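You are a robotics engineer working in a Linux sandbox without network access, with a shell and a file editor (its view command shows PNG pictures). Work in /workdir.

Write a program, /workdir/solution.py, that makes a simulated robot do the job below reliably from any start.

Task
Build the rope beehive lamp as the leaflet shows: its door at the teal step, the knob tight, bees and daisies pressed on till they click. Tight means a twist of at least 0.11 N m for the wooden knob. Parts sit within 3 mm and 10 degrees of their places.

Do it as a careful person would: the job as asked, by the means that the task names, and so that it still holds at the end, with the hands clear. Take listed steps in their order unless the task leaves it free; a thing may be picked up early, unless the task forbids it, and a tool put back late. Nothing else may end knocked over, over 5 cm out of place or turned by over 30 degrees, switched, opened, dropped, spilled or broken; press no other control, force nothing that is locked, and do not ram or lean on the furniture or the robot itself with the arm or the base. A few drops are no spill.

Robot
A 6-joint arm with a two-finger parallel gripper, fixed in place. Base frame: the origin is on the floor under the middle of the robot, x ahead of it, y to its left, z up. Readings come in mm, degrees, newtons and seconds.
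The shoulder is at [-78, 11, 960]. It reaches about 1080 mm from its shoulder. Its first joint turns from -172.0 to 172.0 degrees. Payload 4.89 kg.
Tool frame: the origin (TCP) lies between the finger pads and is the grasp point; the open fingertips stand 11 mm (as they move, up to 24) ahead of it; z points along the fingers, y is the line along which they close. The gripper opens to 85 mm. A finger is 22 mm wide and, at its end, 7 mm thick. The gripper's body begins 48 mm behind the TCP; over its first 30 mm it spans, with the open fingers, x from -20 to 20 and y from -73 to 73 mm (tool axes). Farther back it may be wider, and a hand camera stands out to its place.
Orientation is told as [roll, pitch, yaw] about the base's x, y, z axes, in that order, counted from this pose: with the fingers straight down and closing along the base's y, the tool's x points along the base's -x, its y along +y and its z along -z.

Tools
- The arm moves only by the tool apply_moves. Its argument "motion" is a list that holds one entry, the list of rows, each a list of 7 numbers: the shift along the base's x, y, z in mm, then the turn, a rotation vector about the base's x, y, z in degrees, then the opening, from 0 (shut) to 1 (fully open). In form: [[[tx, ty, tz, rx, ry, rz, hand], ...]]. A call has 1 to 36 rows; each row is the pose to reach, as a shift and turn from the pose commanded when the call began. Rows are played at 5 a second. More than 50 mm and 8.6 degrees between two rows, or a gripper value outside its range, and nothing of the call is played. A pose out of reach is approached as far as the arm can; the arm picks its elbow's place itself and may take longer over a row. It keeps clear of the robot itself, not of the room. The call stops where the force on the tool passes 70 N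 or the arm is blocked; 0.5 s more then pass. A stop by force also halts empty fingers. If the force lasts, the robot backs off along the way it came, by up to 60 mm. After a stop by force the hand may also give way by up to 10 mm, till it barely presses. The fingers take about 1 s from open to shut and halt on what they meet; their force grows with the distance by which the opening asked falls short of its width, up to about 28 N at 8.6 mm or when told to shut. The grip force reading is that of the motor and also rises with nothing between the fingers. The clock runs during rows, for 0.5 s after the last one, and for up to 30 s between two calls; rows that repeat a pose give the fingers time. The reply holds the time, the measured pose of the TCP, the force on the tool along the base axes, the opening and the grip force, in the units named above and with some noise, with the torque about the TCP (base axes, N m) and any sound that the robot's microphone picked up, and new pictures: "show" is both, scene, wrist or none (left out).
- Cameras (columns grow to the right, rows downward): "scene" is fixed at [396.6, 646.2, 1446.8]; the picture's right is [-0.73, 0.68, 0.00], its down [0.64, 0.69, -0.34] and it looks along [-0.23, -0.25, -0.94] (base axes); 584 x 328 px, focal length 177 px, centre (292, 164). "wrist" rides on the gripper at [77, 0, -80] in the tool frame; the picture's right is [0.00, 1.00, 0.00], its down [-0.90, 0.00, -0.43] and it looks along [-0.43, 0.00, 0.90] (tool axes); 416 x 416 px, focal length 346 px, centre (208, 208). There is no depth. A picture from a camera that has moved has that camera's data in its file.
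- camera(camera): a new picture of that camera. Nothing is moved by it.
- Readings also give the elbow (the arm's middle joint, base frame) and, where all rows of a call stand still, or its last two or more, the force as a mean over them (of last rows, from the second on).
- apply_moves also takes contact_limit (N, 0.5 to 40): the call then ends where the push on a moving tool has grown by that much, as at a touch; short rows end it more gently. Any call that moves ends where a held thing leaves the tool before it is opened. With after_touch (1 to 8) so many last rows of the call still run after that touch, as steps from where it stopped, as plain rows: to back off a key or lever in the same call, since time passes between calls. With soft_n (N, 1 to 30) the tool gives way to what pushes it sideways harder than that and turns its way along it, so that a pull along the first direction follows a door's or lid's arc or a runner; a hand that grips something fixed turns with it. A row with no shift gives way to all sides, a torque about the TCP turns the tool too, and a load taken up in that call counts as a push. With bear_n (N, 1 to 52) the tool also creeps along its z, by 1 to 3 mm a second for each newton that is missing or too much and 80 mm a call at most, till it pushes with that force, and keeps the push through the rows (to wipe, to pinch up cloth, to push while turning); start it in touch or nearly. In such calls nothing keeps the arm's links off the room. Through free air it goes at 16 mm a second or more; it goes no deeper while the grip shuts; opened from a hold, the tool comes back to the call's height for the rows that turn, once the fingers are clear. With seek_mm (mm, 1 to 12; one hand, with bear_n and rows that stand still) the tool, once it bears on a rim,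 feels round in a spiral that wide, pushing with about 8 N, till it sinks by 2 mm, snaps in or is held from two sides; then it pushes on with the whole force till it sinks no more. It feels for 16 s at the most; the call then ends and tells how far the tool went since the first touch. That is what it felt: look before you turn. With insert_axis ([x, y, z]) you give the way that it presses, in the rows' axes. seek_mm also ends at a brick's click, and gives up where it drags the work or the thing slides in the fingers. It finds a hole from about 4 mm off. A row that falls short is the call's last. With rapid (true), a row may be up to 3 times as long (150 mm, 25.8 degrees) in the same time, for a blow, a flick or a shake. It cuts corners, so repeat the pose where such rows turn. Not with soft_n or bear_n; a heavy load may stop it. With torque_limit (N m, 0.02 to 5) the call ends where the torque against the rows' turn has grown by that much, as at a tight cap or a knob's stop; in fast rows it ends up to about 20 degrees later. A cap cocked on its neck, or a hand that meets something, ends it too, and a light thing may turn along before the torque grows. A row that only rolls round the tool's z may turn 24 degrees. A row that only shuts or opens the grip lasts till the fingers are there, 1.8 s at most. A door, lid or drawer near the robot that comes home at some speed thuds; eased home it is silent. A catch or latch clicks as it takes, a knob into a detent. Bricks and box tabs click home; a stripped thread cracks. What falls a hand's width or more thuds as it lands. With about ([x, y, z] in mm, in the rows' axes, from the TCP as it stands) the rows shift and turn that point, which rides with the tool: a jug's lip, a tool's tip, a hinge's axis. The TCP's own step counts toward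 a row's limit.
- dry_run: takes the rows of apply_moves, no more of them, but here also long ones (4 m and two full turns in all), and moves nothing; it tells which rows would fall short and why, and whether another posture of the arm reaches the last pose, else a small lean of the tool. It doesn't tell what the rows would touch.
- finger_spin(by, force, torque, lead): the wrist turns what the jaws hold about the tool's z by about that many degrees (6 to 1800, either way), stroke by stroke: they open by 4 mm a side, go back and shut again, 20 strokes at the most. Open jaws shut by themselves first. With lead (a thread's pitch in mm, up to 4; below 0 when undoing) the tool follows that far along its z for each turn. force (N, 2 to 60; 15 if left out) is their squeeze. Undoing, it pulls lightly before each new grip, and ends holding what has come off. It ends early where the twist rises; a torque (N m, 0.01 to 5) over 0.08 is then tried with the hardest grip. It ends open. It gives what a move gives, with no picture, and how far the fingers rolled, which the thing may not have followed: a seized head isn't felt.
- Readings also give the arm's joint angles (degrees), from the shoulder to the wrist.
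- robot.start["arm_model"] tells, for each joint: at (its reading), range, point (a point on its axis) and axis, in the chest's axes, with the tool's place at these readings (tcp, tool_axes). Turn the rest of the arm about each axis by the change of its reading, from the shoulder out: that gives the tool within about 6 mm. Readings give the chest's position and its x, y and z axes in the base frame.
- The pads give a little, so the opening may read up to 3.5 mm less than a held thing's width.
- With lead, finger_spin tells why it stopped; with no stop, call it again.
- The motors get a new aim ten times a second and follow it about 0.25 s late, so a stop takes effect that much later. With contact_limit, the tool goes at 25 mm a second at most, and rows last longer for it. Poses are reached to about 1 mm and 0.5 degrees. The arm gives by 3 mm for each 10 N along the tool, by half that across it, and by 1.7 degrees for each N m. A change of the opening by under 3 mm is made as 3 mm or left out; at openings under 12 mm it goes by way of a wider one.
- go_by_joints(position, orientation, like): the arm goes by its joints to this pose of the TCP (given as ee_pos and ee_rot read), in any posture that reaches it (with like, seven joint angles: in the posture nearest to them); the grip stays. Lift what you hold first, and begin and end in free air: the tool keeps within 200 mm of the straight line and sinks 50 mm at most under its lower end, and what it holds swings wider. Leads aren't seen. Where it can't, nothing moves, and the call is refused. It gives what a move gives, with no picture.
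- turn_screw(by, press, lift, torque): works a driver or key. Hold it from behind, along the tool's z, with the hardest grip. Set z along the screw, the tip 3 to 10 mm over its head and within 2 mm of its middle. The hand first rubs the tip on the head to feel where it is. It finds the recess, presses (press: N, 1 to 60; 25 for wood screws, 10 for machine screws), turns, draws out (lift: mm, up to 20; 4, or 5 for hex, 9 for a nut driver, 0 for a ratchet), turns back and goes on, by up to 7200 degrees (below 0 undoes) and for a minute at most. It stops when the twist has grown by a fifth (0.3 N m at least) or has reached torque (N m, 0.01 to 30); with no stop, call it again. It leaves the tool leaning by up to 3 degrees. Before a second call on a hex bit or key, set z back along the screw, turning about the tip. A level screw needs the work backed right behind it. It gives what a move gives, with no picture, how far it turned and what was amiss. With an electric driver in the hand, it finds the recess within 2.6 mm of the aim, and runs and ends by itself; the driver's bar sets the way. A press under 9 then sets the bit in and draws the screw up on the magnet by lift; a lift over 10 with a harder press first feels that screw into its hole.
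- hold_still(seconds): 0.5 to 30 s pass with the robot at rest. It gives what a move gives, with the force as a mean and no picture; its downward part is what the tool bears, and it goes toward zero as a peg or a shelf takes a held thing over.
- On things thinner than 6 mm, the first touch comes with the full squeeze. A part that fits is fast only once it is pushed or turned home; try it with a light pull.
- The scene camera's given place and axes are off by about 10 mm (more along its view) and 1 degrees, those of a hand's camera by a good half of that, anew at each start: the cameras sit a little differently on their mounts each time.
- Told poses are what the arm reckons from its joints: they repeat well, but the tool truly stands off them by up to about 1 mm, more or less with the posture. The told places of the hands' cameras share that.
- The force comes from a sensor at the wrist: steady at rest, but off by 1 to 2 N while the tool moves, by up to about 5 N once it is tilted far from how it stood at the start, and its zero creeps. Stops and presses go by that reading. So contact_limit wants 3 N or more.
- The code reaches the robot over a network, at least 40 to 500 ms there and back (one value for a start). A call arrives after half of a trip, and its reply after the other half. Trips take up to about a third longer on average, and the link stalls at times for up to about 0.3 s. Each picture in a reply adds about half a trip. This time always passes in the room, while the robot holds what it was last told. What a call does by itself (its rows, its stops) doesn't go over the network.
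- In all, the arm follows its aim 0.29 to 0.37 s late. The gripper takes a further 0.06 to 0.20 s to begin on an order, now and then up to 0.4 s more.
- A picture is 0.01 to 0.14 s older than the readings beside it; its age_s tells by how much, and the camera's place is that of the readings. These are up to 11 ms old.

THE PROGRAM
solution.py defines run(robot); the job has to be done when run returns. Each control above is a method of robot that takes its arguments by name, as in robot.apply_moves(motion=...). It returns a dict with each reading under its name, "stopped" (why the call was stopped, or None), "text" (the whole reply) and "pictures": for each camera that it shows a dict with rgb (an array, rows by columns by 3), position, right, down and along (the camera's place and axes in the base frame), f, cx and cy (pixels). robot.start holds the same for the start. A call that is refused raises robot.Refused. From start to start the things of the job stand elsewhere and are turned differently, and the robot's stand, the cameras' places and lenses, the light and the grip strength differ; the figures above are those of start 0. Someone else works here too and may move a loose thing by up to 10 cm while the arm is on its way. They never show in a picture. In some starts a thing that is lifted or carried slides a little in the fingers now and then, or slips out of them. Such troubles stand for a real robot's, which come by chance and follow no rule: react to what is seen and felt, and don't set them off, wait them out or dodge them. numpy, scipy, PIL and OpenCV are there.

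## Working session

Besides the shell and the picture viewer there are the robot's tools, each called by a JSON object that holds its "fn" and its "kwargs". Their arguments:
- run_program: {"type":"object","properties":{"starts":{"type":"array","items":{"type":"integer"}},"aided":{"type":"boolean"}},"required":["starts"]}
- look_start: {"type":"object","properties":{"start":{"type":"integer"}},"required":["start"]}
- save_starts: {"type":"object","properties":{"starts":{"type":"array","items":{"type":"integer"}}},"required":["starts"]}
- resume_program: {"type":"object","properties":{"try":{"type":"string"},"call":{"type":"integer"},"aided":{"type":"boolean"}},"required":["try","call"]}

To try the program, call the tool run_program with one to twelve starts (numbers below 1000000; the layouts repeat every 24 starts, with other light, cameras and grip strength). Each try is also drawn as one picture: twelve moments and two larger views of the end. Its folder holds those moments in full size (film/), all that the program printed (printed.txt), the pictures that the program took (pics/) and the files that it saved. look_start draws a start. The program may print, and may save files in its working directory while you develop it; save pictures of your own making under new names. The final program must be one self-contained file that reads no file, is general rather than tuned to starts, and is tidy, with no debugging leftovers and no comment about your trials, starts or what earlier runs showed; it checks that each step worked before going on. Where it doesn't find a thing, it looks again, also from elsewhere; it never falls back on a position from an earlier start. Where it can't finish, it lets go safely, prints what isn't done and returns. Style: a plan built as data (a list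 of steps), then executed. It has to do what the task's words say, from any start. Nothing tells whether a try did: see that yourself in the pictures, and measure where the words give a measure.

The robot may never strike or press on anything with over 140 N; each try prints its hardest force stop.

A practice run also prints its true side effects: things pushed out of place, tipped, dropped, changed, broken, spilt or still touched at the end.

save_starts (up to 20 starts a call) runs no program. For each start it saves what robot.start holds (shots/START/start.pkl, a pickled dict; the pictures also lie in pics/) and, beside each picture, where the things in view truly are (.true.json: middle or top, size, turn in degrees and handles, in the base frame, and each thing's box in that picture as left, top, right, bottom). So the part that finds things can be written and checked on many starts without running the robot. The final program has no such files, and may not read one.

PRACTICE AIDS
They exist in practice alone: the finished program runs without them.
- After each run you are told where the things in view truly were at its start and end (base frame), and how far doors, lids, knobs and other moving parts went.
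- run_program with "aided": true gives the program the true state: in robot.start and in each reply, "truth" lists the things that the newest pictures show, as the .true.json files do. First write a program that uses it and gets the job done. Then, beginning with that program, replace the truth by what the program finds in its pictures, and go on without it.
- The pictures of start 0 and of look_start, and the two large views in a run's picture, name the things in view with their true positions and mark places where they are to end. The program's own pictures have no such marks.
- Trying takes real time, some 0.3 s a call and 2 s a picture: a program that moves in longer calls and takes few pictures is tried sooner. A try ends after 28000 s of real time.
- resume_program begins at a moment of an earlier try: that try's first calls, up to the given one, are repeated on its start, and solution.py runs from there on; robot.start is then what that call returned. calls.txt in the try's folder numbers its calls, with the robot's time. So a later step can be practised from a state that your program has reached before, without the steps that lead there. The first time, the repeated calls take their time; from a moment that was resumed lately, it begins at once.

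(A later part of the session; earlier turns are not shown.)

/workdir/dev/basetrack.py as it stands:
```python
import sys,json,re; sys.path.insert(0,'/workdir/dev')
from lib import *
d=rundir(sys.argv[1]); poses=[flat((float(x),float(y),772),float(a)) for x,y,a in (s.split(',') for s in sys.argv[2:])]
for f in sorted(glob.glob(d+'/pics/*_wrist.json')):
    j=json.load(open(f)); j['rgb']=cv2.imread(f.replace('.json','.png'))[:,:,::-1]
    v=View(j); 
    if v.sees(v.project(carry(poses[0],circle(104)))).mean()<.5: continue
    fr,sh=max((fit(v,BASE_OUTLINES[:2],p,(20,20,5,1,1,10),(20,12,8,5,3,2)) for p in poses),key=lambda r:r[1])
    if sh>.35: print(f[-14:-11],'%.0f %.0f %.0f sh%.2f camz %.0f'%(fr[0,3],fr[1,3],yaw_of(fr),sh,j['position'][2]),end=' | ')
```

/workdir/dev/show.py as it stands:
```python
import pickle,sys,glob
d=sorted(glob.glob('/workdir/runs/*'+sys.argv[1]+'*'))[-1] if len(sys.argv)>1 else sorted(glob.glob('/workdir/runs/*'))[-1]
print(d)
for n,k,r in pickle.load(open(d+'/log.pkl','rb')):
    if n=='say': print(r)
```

```bash
cd /workdir && python3 dev/show.py | cut -c1-150 | head -70
```

```text
/workdir/runs/050_start2016
TROUBLE knob resumed
  refind
  base [-0.32 -0.51 -0.  ] 0.07 0.95
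  inspect [0.03 0.12 5.16] [-0.   -0.12  0.67] 0.81
  inspect [0.04 0.15 5.14] [-0.13 -0.17  3.08] 0.78
  grip 27.8 17.9
  spin [ -0.     0.37 142.58] None
  spin [ -0.     0.23 142.58] the twist at the wrist rose to the torque asked for
TROUBLE knob made-up trouble before tightening
  refind
  base [ 0.12  0.47 -0.  ] -0.12 0.93
  inspect [-0.1  -0.2   1.04] [-0.14 -0.11  1.68] 0.75
  grip 27.4 17.0
  spin [  0.02   0.18 140.38] the twist at the wrist rose to the torque asked for
  twist 0.18 0.02 [-0.23 -0.15  0.87]
  twist 0.21 0.02 [-0.08 -0.18  0.72]
TROUBLE knob made-up trouble after fastening
  refind
  base [ 0.33 -0.41 -0.  ] -0.01 0.93
  inspect [-0.42  0.01  1.6 ] [-0.07 -0.22  1.34] 0.74
  scan bee 1.85 bee 1.83 bee 1.77 | lost []
  confirm []
  scan bee 1.87 bee 1.81 bee 1.78 | lost []
  confirm ['0.6']
take bee on the short stem [370.07 557.76 739.32] -174 cost 4.1 lean 0 0.0
  refit [-0.89  0.13 -0.  ] 0.14 0.75
  grip 18.9 17.7
  gripped [ 0.32 -0.04 27.38] [ 0.13  0.18 27.38] 0.20 0.72
  carry [370.97 557.73 766.31] [363.6  768.29 847.2 ] 9 [47, 47, 47, 47, 48, 48, 48, 48, 48, 48, 48, 48, 48, 63, 63, 63, 63, 63, 48, 47, 47, 47, 47, 4
  held [ 0.02 -0.2   0.12] [1.07 1.27 0.99] 0.66 18.9
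    shift 0.2 px
  base [-0.1   0.26 -0.  ] -0.01 0.99
  lower [0. 0.] [-0.31 -0.01  0.9 ] [-0.1  0.   1.7]
  press 0.80 [ 0.07 -0.5   4.23] 
  press 0.70 [-0.22 -1.05  6.31] 
  press 0.60 [-0.64 -1.75  8.24] 
  press 0.10 [-1.08 -3.08 10.41] heard: snap
  inspect [-0.07  0.32  0.21] [-0.09  0.2  -0.55] 0.67
  scan bee 1.80 bee 1.80 | lost []
  confirm []
  scan bee 1.85 bee 1.78 | lost []
  confirm ['0.5']
take bee on the middle stem [444.44 530.68 739.32] -146 cost 1.0 lean 0 180.0
  refit [-0.42 -0.15 -0.  ] 0.17 0.86
  grip 18.9 18.1
  gripped [-0.1   0.07 27.18] [ 0.01  0.21 27.18] 0.49 0.76
  carry [444.7  531.04 766.31] [485.36 646.79 862.  ] 10 [47, 47, 47, 47, 47, 47, 47, 47, 47, 47, 51, 71, 81, 101, 121, 121, 123, 123]
  held [0.02 0.06 0.29] [-0.32  1.09  0.13] 0.74 18.9
    shift 0.2 px
  base [-0.4   0.11  0.  ] 0.04 0.94
  lower [0. 0.] [0.2  0.12 1.3 ] [ 0.  -0.2  2. ]
  press 1.20 [-0.4  -0.57  4.55] 
  press 1.10 [-0.94 -1.08  6.83] 
  press 0.30 [-1.15 -2.26  8.08] heard: snap
TROUBLE bee on the middle stem made-up trouble after fastening
  refind
  base [ 0.09  0.1  -0.  ] -0.03 0.88
  inspect [ 0.03 -0.03 -1.06] [0.01 0.18 0.3 ] 0.88
  scan bee 1.78 | lost []
  confirm []
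  scan bee 1.84 | lost []
  confirm ['0.7']
take bee on the tall stem [520.79 442.71 739.32] -111 cost 0.4 lean 0 180.0
  refit [-0.22  0.69 -0.  ] -0.11 0.87
  grip 18.9 17.6
  gripped [ 0.15  0.16 26.48] [ 0.16  0.28 26.48] 0.67 0.77
  carry [521.52 442.67 766.31] [519.68 709.12 886.3 ] 10 [47, 47, 47, 47, 47, 47, 47, 47, 47, 47, 65, 85, 105, 125, 145, 147, 147]
  held [-0.43 -0.07  0.57] [ 0.1  -0.27  0.75] 0.85 18.9
    shift 0.1 px
```

```bash
cd /workdir && python3 dev/final.py && python3 -c "import solution; print('ok')" && diff dev/final_v24.py solution.py; cp solution.py dev/final_v25.py
```

```text
1762 lines
ok
811a812,814
>     def off_aim(self):
>         return np.linalg.norm((self.tool - self.aim)[:3, 3]) > 5
> 
824a828,833
>         if self.off_aim():
>             # After a push the commanded pose is known only roughly, so the rest of the way is gone by feel.
>             goal, self.aim = self.aim, self.tool
>             if self.feel(goal) or self.off_aim():
>                 self.aim = self.tool
>                 raise Trouble("a move fell short")
827,829d835
<         if np.linalg.norm(miss[:3, 3]) > 5:
<             self.aim = self.tool
<             raise Trouble("a move fell short")
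1447a1454,1457
>     def __init__(self, robot):
>         super().__init__(robot)
>         self.stage = "loose"    # of the step's part: loose, threaded or fast
> 
1498c1508
<         kind, arm = step.kind, self.arm
---
>         kind, arm, self.stage = step.kind, self.arm, "loose"
1608a1619
>                 self.stage = "fast"
1613c1624
<         """Starts the knob on its thread, runs it down and tightens it."""
---
>         """Starts the knob on its thread, which a light pull confirms, and runs it down."""
1621,1624c1632,1646
<                     break
<         else:
<             raise Trouble("the knob does not catch on its thread")
<         self.held = None
---
>                     self.held, self.stage = None, "threaded"
>                     return self.run_down()
>         raise Trouble("the knob does not catch on its thread")
> 
>     def regrip_knob(self, part):
>         """Takes hold again of the knob where it stands on its thread."""
>         arm, pillars = self.arm, self.pillars(post=False)
>         tools = [pose((*self.base[:2, 3], part.frame[2, 3] + 2)) @ grasp_of(KNOB, heading, 0) for heading in ANY_WAY]
>         tool = min(tools, key=lambda tool: self.cost(tool, arm.hand_points(KNOB.gape), pillars))
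>         self.travel(tool)
>         arm.set_opening(KNOB.gape)
>         self.close_on(tool, KNOB.name, (KNOB.width,), KNOB.squeeze)
> 
>     def run_down(self):
>         """Spins the knob till it bears on the hive, and tightens it."""
1626c1648
<             stopped = arm.spin(by=900, lead=THREAD_PITCH, torque=0.05, force=20)["stopped"]
---
>             stopped = self.arm.spin(by=900, lead=THREAD_PITCH, torque=0.05, force=20)["stopped"]
1627a1650
>                 self.stage = "fast"
1646,1647c1669,1670
<     def sits(self, step, frame):
<         """Whether a part with this pose is in the step's seat."""
---
>     def sits(self, step, frame, over=0.0):
>         """Whether a part with this pose is in the step's seat, or at most this far over it."""
1650c1673
<         return np.hypot(*miss[:2, 3]) < 3 and -6 < miss[2, 3] < 3 and max(tilt_of(miss), abs(turn)) < 10
---
>         return np.hypot(*miss[:2, 3]) < 3 and -6 < miss[2, 3] < over + 3 and max(tilt_of(miss), abs(turn)) < 10
1657,1659c1680,1683
<         frame, share = fit(view, OUTLINES[step.kind.family], seat, (0.5, 0.5, 10, 1, 1, 10))
<         if share > 0.5 and self.sits(step, frame):
<             return Part(step.kind, frame)
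---
>         for height in (0,) if step.kind.family == "coil" else (0, entry_of(step)):
>             frame, share = fit(view, OUTLINES[step.kind.family], raised(seat, height), (0.5, 0.5, 10, 1, 1, 10))
>             if share > 0.5 and self.sits(step, frame, height):
>                 return Part(step.kind, frame)
1695a1720,1726
>             if part and self.stage == "threaded":
>                 self.regrip_knob(part)
>                 self.run_down()
>                 self.inspect(step)
>                 return True
>             if part and self.stage == "fast" and self.sits(step, part.frame, 2):
>                 return True
```

{"fn": "run_program", "kwargs": {"starts": [3000,3001,3002,3003,3004,3005,3006,3007,3008,3009,3010,3011], "aided": false}}

```text
start 3000: the program ran to its end; ended at 1117 s after 459 calls; force stops 0; side effects: none; picture: runs/051_start3000/film.png
truly, at the start (base frame, mm): wood slice base middle [433.0, 716.0, 815.0], turned -45.0 degrees; battery tea light middle [557.0, 525.0, 756.0], turned 34.0 degrees; door rope coil middle [128.0, 819.0, 748.0], turned -36.0 degrees; door rope coil middle [626.0, 339.0, 748.0], turned -67.0 degrees; wide rope coil middle [218.0, 960.0, 748.0], turned -25.0 degrees; broad rope coil middle [797.0, 633.0, 748.0], turned 10.0 degrees; middle rope coil middle [305.0, 839.0, 748.0], turned -41.0 degrees; narrow rope coil middle [610.0, 624.0, 748.0], turned -35.0 degrees; top rope coil middle [220.0, 672.0, 748.0], turned 16.0 degrees; wooden knob middle [507.0, 590.0, 753.0], turned -125.0 degrees; resin bee middle [445.0, 531.0, 747.0], turned -146.0 degrees; resin bee middle [371.0, 558.0, 747.0], turned -173.0 degrees; resin bee middle [522.0, 443.0, 747.0], turned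 -111.0 degrees; wooden daisy middle [283.0, 590.0, 747.0], turned 12.0 degrees; wooden daisy middle [462.0, 470.0, 747.0], turned -179.0 degrees
truly, at the end (base frame, mm): wood slice base middle [434.0, 717.0, 815.0], turned -45.0 degrees; battery tea light middle [413.0, 695.0, 783.0], turned -18.0 degrees; door rope coil middle [435.0, 718.0, 780.0], turned -45.0 degrees; door rope coil middle [435.0, 718.0, 795.0], turned -45.0 degrees; wide rope coil middle [434.0, 717.0, 811.0], turned 135.0 degrees; broad rope coil middle [434.0, 717.0, 826.0], turned 134.0 degrees; middle rope coil middle [434.0, 717.0, 842.0], turned 136.0 degrees; narrow rope coil middle [434.0, 716.0, 857.0], turned -45.0 degrees; top rope coil middle [433.0, 717.0, 873.0], turned -45.0 degrees; wooden knob middle [434.0, 717.0, 895.0], turned -146.0 degrees; resin bee middle [486.0, 647.0, 824.0], turned -44.0 degrees; resin bee middle [364.0, 769.0, 809.0], turned -47.0 degrees; resin bee middle [520.0, 709.0, 849.0], turned -45.0 degrees; wooden daisy middle [347.0, 706.0, 780.0], turned -10.0 degrees; wooden daisy middle [423.0, 630.0, 780.0], turned -117.0 degrees
wide coil (layer 3): the part slipped out of the fingers
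top coil (layer 7): the part slipped out of the fingers
The lamp is built.

start 3001: the program ran to its end; ended at 958 s after 379 calls; force stops 0; side effects: none; picture: runs/051_start3001/film.png
truly, at the start (base frame, mm): wood slice base middle [398.0, 681.0, 815.0], turned -45.0 degrees; battery tea light middle [421.0, 404.0, 756.0], turned -125.0 degrees; battery tea light middle [160.0, 738.0, 756.0], turned 104.0 degrees; door rope coil middle [28.0, 789.0, 748.0], turned 48.0 degrees; door rope coil middle [572.0, 302.0, 748.0], turned 72.0 degrees; wide rope coil middle [168.0, 914.0, 748.0], turned -25.0 degrees; broad rope coil middle [624.0, 515.0, 748.0], turned -135.0 degrees; middle rope coil middle [303.0, 847.0, 748.0], turned -15.0 degrees; narrow rope coil middle [498.0, 456.0, 748.0], turned 134.0 degrees; top rope coil middle [240.0, 754.0, 748.0], turned 139.0 degrees; wooden knob middle [542.0, 570.0, 753.0], turned 77.0 degrees; resin bee middle [224.0, 580.0, 747.0], turned 146.0 degrees; resin bee middle [314.0, 518.0, 747.0], turned -167.0 degrees; resin bee middle [297.0, 581.0, 747.0], turned -166.0 degrees; wooden daisy middle [137.0, 649.0, 747.0], turned -163.0 degrees; wooden daisy middle [366.0, 489.0, 747.0], turned 12.0 degrees
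truly, at the end (base frame, mm): wood slice base middle [399.0, 681.0, 815.0], turned -45.0 degrees; battery tea light middle [377.0, 660.0, 783.0], turned 104.0 degrees; door rope coil middle [400.0, 682.0, 780.0], turned -45.0 degrees; door rope coil middle [400.0, 682.0, 795.0], turned -45.0 degrees; wide rope coil middle [398.0, 681.0, 811.0], turned 135.0 degrees; broad rope coil middle [399.0, 681.0, 826.0], turned -45.0 degrees; middle rope coil middle [399.0, 681.0, 842.0], turned 135.0 degrees; narrow rope coil middle [399.0, 681.0, 857.0], turned 135.0 degrees; top rope coil middle [399.0, 680.0, 873.0], turned 135.0 degrees; wooden knob middle [399.0, 681.0, 895.0], turned 69.0 degrees; resin bee middle [329.0, 733.0, 809.0], turned -46.0 degrees; resin bee middle [451.0, 611.0, 824.0], turned -45.0 degrees; resin bee middle [485.0, 673.0, 849.0], turned -45.0 degrees; wooden daisy middle [312.0, 670.0, 780.0], turned 170.0 degrees; wooden daisy middle [388.0, 594.0, 780.0], turned 26.0 degrees
broad coil (layer 4): the broad coil is not where it was
The lamp is built.

start 3002: the program ran to its end; ended at 911 s after 379 calls; force stops 0; side effects: none; picture: runs/051_start3002/film.png
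truly, at the start (base frame, mm): wood slice base middle [663.0, 250.0, 815.0], turned -90.0 degrees; battery tea light middle [511.0, 252.0, 756.0], turned -9.0 degrees; battery tea light middle [454.0, 89.0, 756.0], turned 155.0 degrees; door rope coil middle [499.0, 573.0, 748.0], turned -91.0 degrees; door rope coil middle [517.0, -40.0, 748.0], turned -140.0 degrees; wide rope coil middle [683.0, 575.0, 748.0], turned -70.0 degrees; broad rope coil middle [776.0, -95.0, 748.0], turned -32.0 degrees; middle rope coil middle [687.0, 435.0, 748.0], turned -65.0 degrees; narrow rope coil middle [718.0, 60.0, 748.0], turned -74.0 degrees; top rope coil middle [510.0, 429.0, 748.0], turned 178.0 degrees; wooden knob middle [620.0, 82.0, 753.0], turned -75.0 degrees; resin bee middle [457.0, 331.0, 747.0], turned 0.0 degrees; wooden daisy middle [434.0, 440.0, 747.0], turned -49.0 degrees; wooden daisy middle [492.0, 161.0, 747.0], turned -122.0 degrees
truly, at the end (base frame, mm): wood slice base middle [663.0, 250.0, 815.0], turned -90.0 degrees; battery tea light middle [634.0, 250.0, 783.0], turned 93.0 degrees; door rope coil middle [665.0, 251.0, 795.0], turned -90.0 degrees; door rope coil middle [665.0, 251.0, 780.0], turned -90.0 degrees; wide rope coil middle [663.0, 250.0, 811.0], turned 91.0 degrees; broad rope coil middle [664.0, 250.0, 826.0], turned 90.0 degrees; middle rope coil middle [663.0, 250.0, 842.0], turned 90.0 degrees; narrow rope coil middle [663.0, 250.0, 857.0], turned -90.0 degrees; top rope coil middle [663.0, 250.0, 873.0], turned -90.0 degrees; wooden knob middle [663.0, 250.0, 895.0], turned -65.0 degrees; resin bee middle [651.0, 336.0, 809.0], turned -90.0 degrees; resin bee middle [719.0, 184.0, 849.0], turned -91.0 degrees;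 resin bee middle [651.0, 164.0, 824.0], turned -90.0 degrees; wooden daisy middle [595.0, 197.0, 780.0], turned -55.0 degrees; wooden daisy middle [595.0, 304.0, 780.0], turned -162.0 degrees
front tea light: the tea light is not where it was
The lamp is built.

start 3003: the program ran to its end; ended at 921 s after 384 calls; force stops 0; side effects: none; picture: runs/051_start3003/film.png
truly, at the start (base frame, mm): wood slice base middle [713.0, 250.0, 815.0], turned -90.0 degrees; battery tea light middle [547.0, 315.0, 756.0], turned -95.0 degrees; battery tea light middle [564.0, 373.0, 756.0], turned 68.0 degrees; door rope coil middle [536.0, 606.0, 748.0], turned -81.0 degrees; door rope coil middle [593.0, -99.0, 748.0], turned -176.0 degrees; wide rope coil middle [793.0, 615.0, 748.0], turned 62.0 degrees; broad rope coil middle [758.0, -74.0, 748.0], turned -158.0 degrees; middle rope coil middle [760.0, 437.0, 748.0], turned -51.0 degrees; narrow rope coil middle [774.0, 85.0, 748.0], turned -87.0 degrees; top rope coil middle [632.0, 451.0, 748.0], turned -33.0 degrees; wooden knob middle [656.0, 68.0, 753.0], turned 68.0 degrees; resin bee middle [542.0, 173.0, 747.0], turned 119.0 degrees; resin bee middle [602.0, 92.0, 747.0], turned -175.0 degrees; resin bee middle [555.0, 22.0, 747.0], turned 119.0 degrees; wooden daisy middle [490.0, 334.0, 747.0], turned 150.0 degrees; wooden daisy middle [496.0, 81.0, 747.0], turned 155.0 degrees
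truly, at the end (base frame, mm): wood slice base middle [713.0, 250.0, 815.0], turned -90.0 degrees; battery tea light middle [684.0, 250.0, 783.0], turned 53.0 degrees; door rope coil middle [715.0, 250.0, 795.0], turned -90.0 degrees; door rope coil middle [715.0, 249.0, 780.0], turned -90.0 degrees; wide rope coil middle [713.0, 250.0, 811.0], turned 89.0 degrees; broad rope coil middle [713.0, 250.0, 826.0], turned -90.0 degrees; middle rope coil middle [713.0, 250.0, 842.0], turned 90.0 degrees; narrow rope coil middle [713.0, 250.0, 857.0], turned -91.0 degrees; top rope coil middle [714.0, 250.0, 873.0], turned -90.0 degrees; wooden knob middle [713.0, 250.0, 895.0], turned 61.0 degrees; resin bee middle [701.0, 336.0, 809.0], turned -91.0 degrees; resin bee middle [701.0, 164.0, 824.0], turned -91.0 degrees; resin bee middle [769.0, 183.0, 849.0], turned -90.0 degrees; wooden daisy middle [645.0, 303.0, 780.0], turned 90.0 degrees; wooden daisy middle [645.0, 196.0, 780.0], turned -162.0 degrees
The lamp is built.

start 3004: the program ran to its end; ended at 766 s after 353 calls; force stops 0; side effects: none; picture: runs/051_start3004/film.png
truly, at the start (base frame, mm): wood slice base middle [663.0, 250.0, 815.0], turned -90.0 degrees; battery tea light middle [523.0, 313.0, 756.0], turned 81.0 degrees; battery tea light middle [459.0, 373.0, 756.0], turned 82.0 degrees; door rope coil middle [509.0, 567.0, 748.0], turned -77.0 degrees; door rope coil middle [574.0, -170.0, 748.0], turned -52.0 degrees; wide rope coil middle [698.0, 575.0, 748.0], turned -75.0 degrees; broad rope coil middle [755.0, -79.0, 748.0], turned 76.0 degrees; middle rope coil middle [713.0, 435.0, 748.0], turned -60.0 degrees; narrow rope coil middle [604.0, 43.0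, 748.0], turned -52.0 degrees; top rope coil middle [593.0, 435.0, 748.0], turned -115.0 degrees; wooden knob middle [596.0, -46.0, 753.0], turned -107.0 degrees; resin bee middle [513.0, 264.0, 747.0], turned 23.0 degrees; resin bee middle [455.0, 202.0, 747.0], turned 176.0 degrees; resin bee middle [504.0, 127.0, 747.0], turned 126.0 degrees; wooden daisy middle [457.0, 435.0, 747.0], turned -78.0 degrees; wooden daisy middle [500.0, 37.0, 747.0], turned 64.0 degrees
truly, at the end (base frame, mm): wood slice base middle [663.0, 250.0, 815.0], turned -90.0 degrees; battery tea light middle [633.0, 250.0, 783.0], turned 141.0 degrees; door rope coil middle [664.0, 250.0, 780.0], turned -90.0 degrees; door rope coil middle [664.0, 250.0, 795.0], turned -90.0 degrees; wide rope coil middle [663.0, 249.0, 811.0], turned 90.0 degrees; broad rope coil middle [662.0, 250.0, 826.0], turned 90.0 degrees; middle rope coil middle [662.0, 249.0, 842.0], turned 91.0 degrees; narrow rope coil middle [663.0, 250.0, 857.0], turned 91.0 degrees; top rope coil middle [663.0, 250.0, 873.0], turned -90.0 degrees; wooden knob middle [663.0, 250.0, 895.0], turned -73.0 degrees; resin bee middle [651.0, 336.0, 809.0], turned -90.0 degrees; resin bee middle [650.0, 163.0, 824.0], turned -90.0 degrees; resin bee middle [719.0, 183.0, 849.0], turned -90.0 degrees; wooden daisy middle [594.0, 303.0, 780.0], turned -126.0 degrees; wooden daisy middle [594.0, 196.0, 780.0], turned 126.0 degrees
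The lamp is built.

start 3005: the program ran to its end; ended at 906 s after 391 calls; force stops 0; side effects: none; picture: runs/051_start3005/film.png
truly, at the start (base frame, mm): wood slice base middle [708.0, 284.0, 815.0], turned -94.0 degrees; battery tea light middle [588.0, 96.0, 756.0], turned -147.0 degrees; battery tea light middle [578.0, 11.0, 756.0], turned 34.0 degrees; door rope coil middle [541.0, 627.0, 748.0], turned 6.0 degrees; door rope coil middle [547.0, -105.0, 748.0], turned -8.0 degrees; wide rope coil middle [746.0, 628.0, 748.0], turned -72.0 degrees; broad rope coil middle [716.0, -115.0, 748.0], turned -175.0 degrees; middle rope coil middle [763.0, 485.0, 748.0], turned -60.0 degrees; narrow rope coil middle [764.0, 12.0, 748.0], turned -156.0 degrees; top rope coil middle [634.0, 495.0, 748.0], turned -132.0 degrees; wooden knob middle [676.0, 95.0, 753.0], turned 60.0 degrees; resin bee middle [560.0, 219.0, 747.0], turned 115.0 degrees; resin bee middle [500.0, 170.0, 747.0], turned 65.0 degrees; resin bee middle [552.0, 157.0, 747.0], turned -10.0 degrees; wooden daisy middle [548.0, 497.0, 747.0], turned 103.0 degrees; wooden daisy middle [503.0, 268.0, 747.0], turned 7.0 degrees
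truly, at the end (base frame, mm): wood slice base middle [707.0, 284.0, 815.0], turned -95.0 degrees; battery tea light middle [678.0, 287.0, 783.0], turned 42.0 degrees; door rope coil middle [708.0, 284.0, 780.0], turned -95.0 degrees; door rope coil middle [709.0, 284.0, 795.0], turned -95.0 degrees; wide rope coil middle [707.0, 284.0, 811.0], turned -94.0 degrees; broad rope coil middle [707.0, 284.0, 826.0], turned -95.0 degrees; middle rope coil middle [707.0, 284.0, 842.0], turned 86.0 degrees; narrow rope coil middle [707.0, 284.0, 857.0], turned -95.0 degrees; top rope coil middle [707.0, 284.0, 873.0], turned -95.0 degrees; wooden knob middle [707.0, 284.0, 895.0], turned 55.0 degrees; resin bee middle [688.0, 200.0, 824.0], turned -95.0 degrees; resin bee middle [757.0, 213.0, 849.0], turned -95.0 degrees; resin bee middle [703.0, 371.0, 809.0], turned -95.0 degrees; wooden daisy middle [634.0, 237.0, 780.0], turned 157.0 degrees; wooden daisy middle [644.0, 344.0, 780.0], turned -59.0 degrees
The lamp is built.

start 3006: the program ran to its end; ended at 891 s after 396 calls; force stops 0; side effects: none; picture: runs/051_start3006/film.png
truly, at the start (base frame, mm): wood slice base middle [713.0, 300.0, 815.0], turned -90.0 degrees; battery tea light middle [486.0, 288.0, 756.0], turned -13.0 degrees; battery tea light middle [593.0, 153.0, 756.0], turned -100.0 degrees; door rope coil middle [563.0, 622.0, 748.0], turned 9.0 degrees; door rope coil middle [545.0, -32.0, 748.0], turned -170.0 degrees; wide rope coil middle [766.0, 656.0, 748.0], turned -150.0 degrees; broad rope coil middle [771.0, -72.0, 748.0], turned -73.0 degrees; middle rope coil middle [763.0, 485.0, 748.0], turned -60.0 degrees; narrow rope coil middle [784.0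, 123.0, 748.0], turned -178.0 degrees; top rope coil middle [626.0, 468.0, 748.0], turned -53.0 degrees; wooden knob middle [648.0, 85.0, 753.0], turned 161.0 degrees; resin bee middle [570.0, 306.0, 747.0], turned -132.0 degrees; resin bee middle [545.0, 173.0, 747.0], turned 7.0 degrees; resin bee middle [588.0, 99.0, 747.0], turned 3.0 degrees; wooden daisy middle [538.0, 370.0, 747.0], turned 166.0 degrees; wooden daisy middle [544.0, 244.0, 747.0], turned -7.0 degrees
truly, at the end (base frame, mm): wood slice base middle [712.0, 300.0, 815.0], turned -89.0 degrees; battery tea light middle [682.0, 300.0, 783.0], turned -27.0 degrees; door rope coil middle [714.0, 300.0, 795.0], turned -89.0 degrees; door rope coil middle [714.0, 300.0, 780.0], turned -90.0 degrees; wide rope coil middle [712.0, 300.0, 811.0], turned -89.0 degrees; broad rope coil middle [712.0, 300.0, 826.0], turned -89.0 degrees; middle rope coil middle [712.0, 300.0, 842.0], turned 90.0 degrees; narrow rope coil middle [712.0, 300.0, 857.0], turned -91.0 degrees; top rope coil middle [712.0, 300.0, 873.0], turned -89.0 degrees; wooden knob middle [712.0, 300.0, 895.0], turned 170.0 degrees; resin bee middle [769.0, 234.0, 849.0], turned -89.0 degrees; resin bee middle [699.0, 386.0, 809.0], turned -88.0 degrees; resin bee middle [701.0, 214.0, 824.0], turned -89.0 degrees; wooden daisy middle [643.0, 353.0, 780.0], turned 126.0 degrees; wooden daisy middle [644.0, 246.0, 780.0], turned 19.0 degrees
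The lamp is built.

start 3007: the program ran to its end; ended at 912 s after 406 calls; force stops 0; side effects: none; picture: runs/051_start3007/film.png
truly, at the start (base frame, mm): wood slice base middle [713.0, 250.0, 815.0], turned -90.0 degrees; battery tea light middle [479.0, 389.0, 756.0], turned -9.0 degrees; battery tea light middle [495.0, 111.0, 756.0], turned -127.0 degrees; door rope coil middle [510.0, 559.0, 748.0], turned 46.0 degrees; door rope coil middle [518.0, -121.0, 748.0], turned 133.0 degrees; wide rope coil middle [805.0, 619.0, 748.0], turned -70.0 degrees; broad rope coil middle [834.0, -56.0, 748.0], turned 96.0 degrees; middle rope coil middle [732.0, 449.0, 748.0], turned -66.0 degrees; narrow rope coil middle [698.0, 47.0, 748.0], turned 84.0 degrees; top rope coil middle [546.0, 406.0, 748.0], turned -97.0 degrees; wooden knob middle [554.0, 91.0, 753.0], turned -137.0 degrees; resin bee middle [566.0, 212.0, 747.0], turned -79.0 degrees; resin bee middle [507.0, 182.0, 747.0], turned 0.0 degrees; resin bee middle [547.0, 41.0, 747.0], turned 180.0 degrees; wooden daisy middle [547.0, 283.0, 747.0], turned -64.0 degrees; wooden daisy middle [733.0, -67.0, 747.0], turned -160.0 degrees
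truly, at the end (base frame, mm): wood slice base middle [712.0, 251.0, 815.0], turned -91.0 degrees; battery tea light middle [683.0, 251.0, 783.0], turned -105.0 degrees; door rope coil middle [714.0, 251.0, 795.0], turned -91.0 degrees; door rope coil middle [714.0, 251.0, 780.0], turned -90.0 degrees; wide rope coil middle [712.0, 252.0, 811.0], turned 89.0 degrees; broad rope coil middle [712.0, 252.0, 826.0], turned 90.0 degrees; middle rope coil middle [712.0, 251.0, 842.0], turned 90.0 degrees; narrow rope coil middle [712.0, 251.0, 857.0], turned 89.0 degrees; top rope coil middle [712.0, 251.0, 873.0], turned -90.0 degrees; wooden knob middle [712.0, 251.0, 895.0], turned 175.0 degrees; resin bee middle [768.0, 184.0, 849.0], turned -90.0 degrees; resin bee middle [701.0, 337.0, 809.0], turned -89.0 degrees; resin bee middle [699.0, 165.0, 824.0], turned -91.0 degrees; wooden daisy middle [644.0, 305.0, 780.0], turned -127.0 degrees; wooden daisy middle [643.0, 198.0, 780.0], turned -162.0 degrees
rear tea light: the tea light is not where it was
The lamp is built.

start 3008: the program ran to its end; ended at 901 s after 394 calls; force stops 0; side effects: none; picture: runs/051_start3008/film.png
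truly, at the start (base frame, mm): wood slice base middle [713.0, 300.0, 815.0], turned -90.0 degrees; battery tea light middle [471.0, 473.0, 756.0], turned -14.0 degrees; battery tea light middle [551.0, 335.0, 756.0], turned -98.0 degrees; door rope coil middle [549.0, 652.0, 748.0], turned 41.0 degrees; door rope coil middle [567.0, -107.0, 748.0], turned -3.0 degrees; wide rope coil middle [718.0, 645.0, 748.0], turned -6.0 degrees; broad rope coil middle [749.0, -58.0, 748.0], turned 82.0 degrees; middle rope coil middle [745.0, 495.0, 748.0], turned -69.0 degrees; narrow rope coil middle [773.0, 76.0, 748.0], turned -79.0 degrees; top rope coil middle [625.0, 463.0, 748.0], turned -72.0 degrees; wooden knob middle [602.0, 112.0, 753.0], turned -5.0 degrees; resin bee middle [486.0, 402.0, 747.0], turned 129.0 degrees; resin bee middle [505.0, 209.0, 747.0], turned -68.0 degrees; resin bee middle [564.0, 241.0, 747.0], turned 43.0 degrees; wooden daisy middle [541.0, 505.0, 747.0], turned 78.0 degrees; wooden daisy middle [487.0, 121.0, 747.0], turned -134.0 degrees
truly, at the end (base frame, mm): wood slice base middle [713.0, 300.0, 815.0], turned -90.0 degrees; battery tea light middle [683.0, 300.0, 783.0], turned -44.0 degrees; door rope coil middle [714.0, 300.0, 780.0], turned -91.0 degrees; door rope coil middle [715.0, 300.0, 795.0], turned -90.0 degrees; wide rope coil middle [713.0, 300.0, 811.0], turned 90.0 degrees; broad rope coil middle [713.0, 301.0, 826.0], turned 90.0 degrees; middle rope coil middle [713.0, 300.0, 842.0], turned 90.0 degrees; narrow rope coil middle [712.0, 300.0, 857.0], turned -90.0 degrees; top rope coil middle [713.0, 300.0, 873.0], turned -90.0 degrees; wooden knob middle [713.0, 300.0, 895.0], turned -5.0 degrees; resin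 bee middle [769.0, 233.0, 849.0], turned -91.0 degrees; resin bee middle [701.0, 386.0, 809.0], turned -90.0 degrees; resin bee middle [700.0, 214.0, 824.0], turned -90.0 degrees; wooden daisy middle [644.0, 354.0, 780.0], turned 17.0 degrees; wooden daisy middle [644.0, 247.0, 780.0], turned -90.0 degrees
bee on the short stem: the part slipped out of the fingers
The lamp is built.

start 3009: the program ran to its end; ended at 938 s after 382 calls; force stops 0; side effects: none; picture: runs/051_start3009/film.png
truly, at the start (base frame, mm): wood slice base middle [398.0, 610.0, 815.0], turned -45.0 degrees; battery tea light middle [449.0, 357.0, 756.0], turned -150.0 degrees; battery tea light middle [178.0, 492.0, 756.0], turned 75.0 degrees; door rope coil middle [104.0, 751.0, 748.0], turned -51.0 degrees; door rope coil middle [570.0, 209.0, 748.0], turned 69.0 degrees; wide rope coil middle [221.0, 900.0, 748.0], turned -138.0 degrees; broad rope coil middle [690.0, 445.0, 748.0], turned -129.0 degrees; middle rope coil middle [303.0, 776.0, 748.0], turned -15.0 degrees; narrow rope coil middle [568.0, 515.0, 748.0], turned -127.0 degrees; top rope coil middle [156.0, 593.0, 748.0], turned 19.0 degrees; wooden knob middle [485.0, 455.0, 753.0], turned 86.0 degrees; resin bee middle [280.0, 489.0, 747.0], turned 21.0 degrees; resin bee middle [398.0, 375.0, 747.0], turned 45.0 degrees; resin bee middle [318.0, 411.0, 747.0], turned -48.0 degrees; wooden daisy middle [231.0, 553.0, 747.0], turned 33.0 degrees; wooden daisy middle [555.0, 405.0, 747.0], turned 95.0 degrees
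truly, at the end (base frame, mm): wood slice base middle [398.0, 610.0, 815.0], turned -45.0 degrees; battery tea light middle [378.0, 589.0, 783.0], turned 60.0 degrees; door rope coil middle [399.0, 612.0, 780.0], turned -44.0 degrees; door rope coil middle [400.0, 611.0, 795.0], turned -45.0 degrees; wide rope coil middle [398.0, 610.0, 811.0], turned -43.0 degrees; broad rope coil middle [399.0, 610.0, 826.0], turned -44.0 degrees; middle rope coil middle [399.0, 610.0, 842.0], turned 135.0 degrees; narrow rope coil middle [399.0, 610.0, 857.0], turned -45.0 degrees; top rope coil middle [398.0, 610.0, 873.0], turned -45.0 degrees; wooden knob middle [398.0, 610.0, 895.0], turned 59.0 degrees; resin bee middle [329.0, 663.0, 809.0], turned -45.0 degrees; resin bee middle [485.0, 603.0, 849.0], turned -45.0 degrees; resin bee middle [451.0, 541.0, 824.0], turned -45.0 degrees; wooden daisy middle [312.0, 600.0, 780.0], turned -7.0 degrees; wooden daisy middle [388.0, 524.0, 780.0], turned 99.0 degrees
broad coil (layer 4): the broad coil is not where it was
The lamp is built.

start 3010: the program ran to its end; ended at 1110 s after 428 calls; force stops 0; side effects: none; picture: runs/051_start3010/film.png
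truly, at the start (base frame, mm): wood slice base middle [713.0, 350.0, 815.0], turned -90.0 degrees; battery tea light middle [657.0, 500.0, 756.0], turned -6.0 degrees; battery tea light middle [662.0, 135.0, 756.0], turned -55.0 degrees; door rope coil middle [551.0, 681.0, 748.0], turned -85.0 degrees; door rope coil middle [584.0, 2.0, 748.0], turned -83.0 degrees; wide rope coil middle [733.0, 675.0, 748.0], turned -70.0 degrees; broad rope coil middle [749.0, 35.0, 748.0], turned 171.0 degrees; middle rope coil middle [763.0, 535.0, 748.0], turned -60.0 degrees; narrow rope coil middle [770.0, 176.0, 748.0], turned -84.0 degrees; top rope coil middle [547.0, 452.0, 748.0], turned 74.0 degrees; wooden knob middle [693.0, 187.0, 753.0], turned -104.0 degrees; resin bee middle [531.0, 353.0, 747.0], turned -97.0 degrees; resin bee middle [510.0, 257.0, 747.0], turned 150.0 degrees; resin bee middle [495.0, 144.0, 747.0], turned 135.0 degrees; wooden daisy middle [475.0, 322.0, 747.0], turned -83.0 degrees; wooden daisy middle [626.0, 194.0, 747.0], turned -88.0 degrees
truly, at the end (base frame, mm): wood slice base middle [706.0, 380.0, 815.0], turned -90.0 degrees; battery tea light middle [675.0, 380.0, 783.0], turned 54.0 degrees; door rope coil middle [707.0, 380.0, 795.0], turned -90.0 degrees; door rope coil middle [707.0, 380.0, 780.0], turned -90.0 degrees; wide rope coil middle [705.0, 380.0, 811.0], turned -90.0 degrees; broad rope coil middle [706.0, 380.0, 826.0], turned -91.0 degrees; middle rope coil middle [706.0, 380.0, 842.0], turned 91.0 degrees; narrow rope coil middle [706.0, 380.0, 857.0], turned -89.0 degrees; top rope coil middle [705.0, 380.0, 873.0], turned 90.0 degrees; wooden knob middle [706.0, 380.0, 895.0], turned -119.0 degrees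; resin bee middle [694.0, 466.0, 809.0], turned -90.0 degrees; resin bee middle [693.0, 294.0, 824.0], turned -90.0 degrees; resin bee middle [762.0, 313.0, 849.0], turned -90.0 degrees; wooden daisy middle [637.0, 434.0, 780.0], turned -127.0 degrees; wooden daisy middle [637.0, 327.0, 780.0], turned -90.0 degrees
The lamp is built.

start 3011: the program ran to its end; ended at 936 s after 374 calls; force stops 0; side effects: none; picture: runs/051_start3011/film.png
truly, at the start (base frame, mm): wood slice base middle [327.0, 610.0, 815.0], turned -45.0 degrees; battery tea light middle [82.0, 519.0, 756.0], turned -118.0 degrees; battery tea light middle [48.0, 601.0, 756.0], turned -152.0 degrees; door rope coil middle [-14.0, 739.0, 748.0], turned -147.0 degrees; door rope coil middle [468.0, 262.0, 748.0], turned 131.0 degrees; wide rope coil middle [112.0, 854.0, 748.0], turned -25.0 degrees; broad rope coil middle [651.0, 368.0, 748.0], turned -162.0 degrees; middle rope coil middle [232.0, 776.0, 748.0], turned -15.0 degrees; narrow rope coil middle [491.0, 496.0, 748.0], turned -142.0 degrees; top rope coil middle [119.0, 634.0, 748.0], turned -62.0 degrees; wooden knob middle [354.0, 324.0, 753.0], turned 29.0 degrees; resin bee middle [173.0, 514.0, 747.0], turned -147.0 degrees; resin bee middle [297.0, 362.0, 747.0], turned -41.0 degrees; resin bee middle [246.0, 393.0, 747.0], turned -105.0 degrees; wooden daisy middle [140.0, 462.0, 747.0], turned -87.0 degrees; wooden daisy middle [345.0, 400.0, 747.0], turned 151.0 degrees
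truly, at the end (base frame, mm): wood slice base middle [328.0, 610.0, 815.0], turned -45.0 degrees; battery tea light middle [307.0, 589.0, 783.0], turned 179.0 degrees; door rope coil middle [330.0, 611.0, 780.0], turned -45.0 degrees; door rope coil middle [329.0, 611.0, 795.0], turned -45.0 degrees; wide rope coil middle [328.0, 610.0, 811.0], turned 134.0 degrees; broad rope coil middle [328.0, 611.0, 826.0], turned -46.0 degrees; middle rope coil middle [328.0, 610.0, 842.0], turned 134.0 degrees; narrow rope coil middle [328.0, 610.0, 857.0], turned -46.0 degrees; top rope coil middle [328.0, 610.0, 873.0], turned -45.0 degrees; wooden knob middle [328.0, 610.0, 895.0], turned 65.0 degrees; resin bee middle [415.0, 603.0, 849.0], turned -45.0 degrees; resin bee middle [259.0, 663.0, 809.0], turned -45.0 degrees; resin bee middle [380.0, 541.0, 824.0], turned -45.0 degrees; wooden daisy middle [242.0, 600.0, 780.0], turned -154.0 degrees; wooden daisy middle [317.0, 524.0, 780.0], turned 172.0 degrees
door coil (layer 2): the door coil is not where it was
The lamp is built.
```

```bash
cd /workdir && python3 dev/basetrack.py 051_start3010 713,350,-90 706,380,-90 | cut -c1-1500
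```

```text
000 716 352 -90 sh0.84 camz 1092 | 005 715 353 -90 sh0.98 camz 1112 | 008 714 353 -90 sh0.91 camz 1084 | 010 715 354 -90 sh0.91 camz 1084 | 013 715 351 -91 sh0.96 camz 1009 | 015 714 349 -90 sh0.98 camz 1073 | 018 706 383 -90 sh0.95 camz 1010 | 020 704 384 -90 sh0.98 camz 1074 | 027 707 383 -90 sh0.98 camz 1111 | 029 707 383 -90 sh0.91 camz 1084 | 032 708 383 -90 sh0.91 camz 1084 | 034 708 381 -90 sh0.96 camz 1008 | 037 707 378 -90 sh0.98 camz 1074 | 040 706 383 -90 sh0.95 camz 1008 | 042 703 384 -90 sh1.00 camz 1074 | 045 704 384 -90 sh0.88 camz 962 | 048 708 379 -90 sh0.87 camz 962 | 053 708 382 -90 sh0.96 camz 1120 | 060 709 384 -90 sh1.00 camz 1119 | 063 710 383 -90 sh0.71 camz 1120 | 066 708 384 -89 sh0.67 camz 1120 | 080 702 380 -78 sh0.56 camz 882 | 086 702 380 -84 sh0.66 camz 909 | 091 707 382 -90 sh0.95 camz 1119 | 102 708 382 -90 sh0.81 camz 882 | 108 708 382 -90 sh0.78 camz 910 | 110 706 383 -90 sh0.88 camz 1120 | 113 710 381 -91 sh0.71 camz 1119 | 131 709 379 -90 sh0.81 camz 908 | 134 708 384 -90 sh0.67 camz 1120 | 136 710 381 -90 sh0.98 camz 1119 | 161 711 385 -90 sh0.65 camz 1120 | 174 704 384 -90 sh0.53 camz 1011 | 180 704 384 -90 sh0.91 camz 1011 | 195 704 384 -90 sh0.55 camz 1011 | 202 704 384 -90 sh0.91 camz 1011 | 225 711 383 -90 sh0.71 camz 1120 | 230 708 384 -90 sh0.97 camz 1039 | 235 709 384 -89 sh0.63 camz 1119 | 247 704 384 -90 sh0.59 camz 1011 | 253 704 384 -90 sh0.84 camz 1011 | 267 704 384 -90 sh0.67 camz 1009 | 274 704 384 -90 sh0.85 camz 1010 | 27
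```

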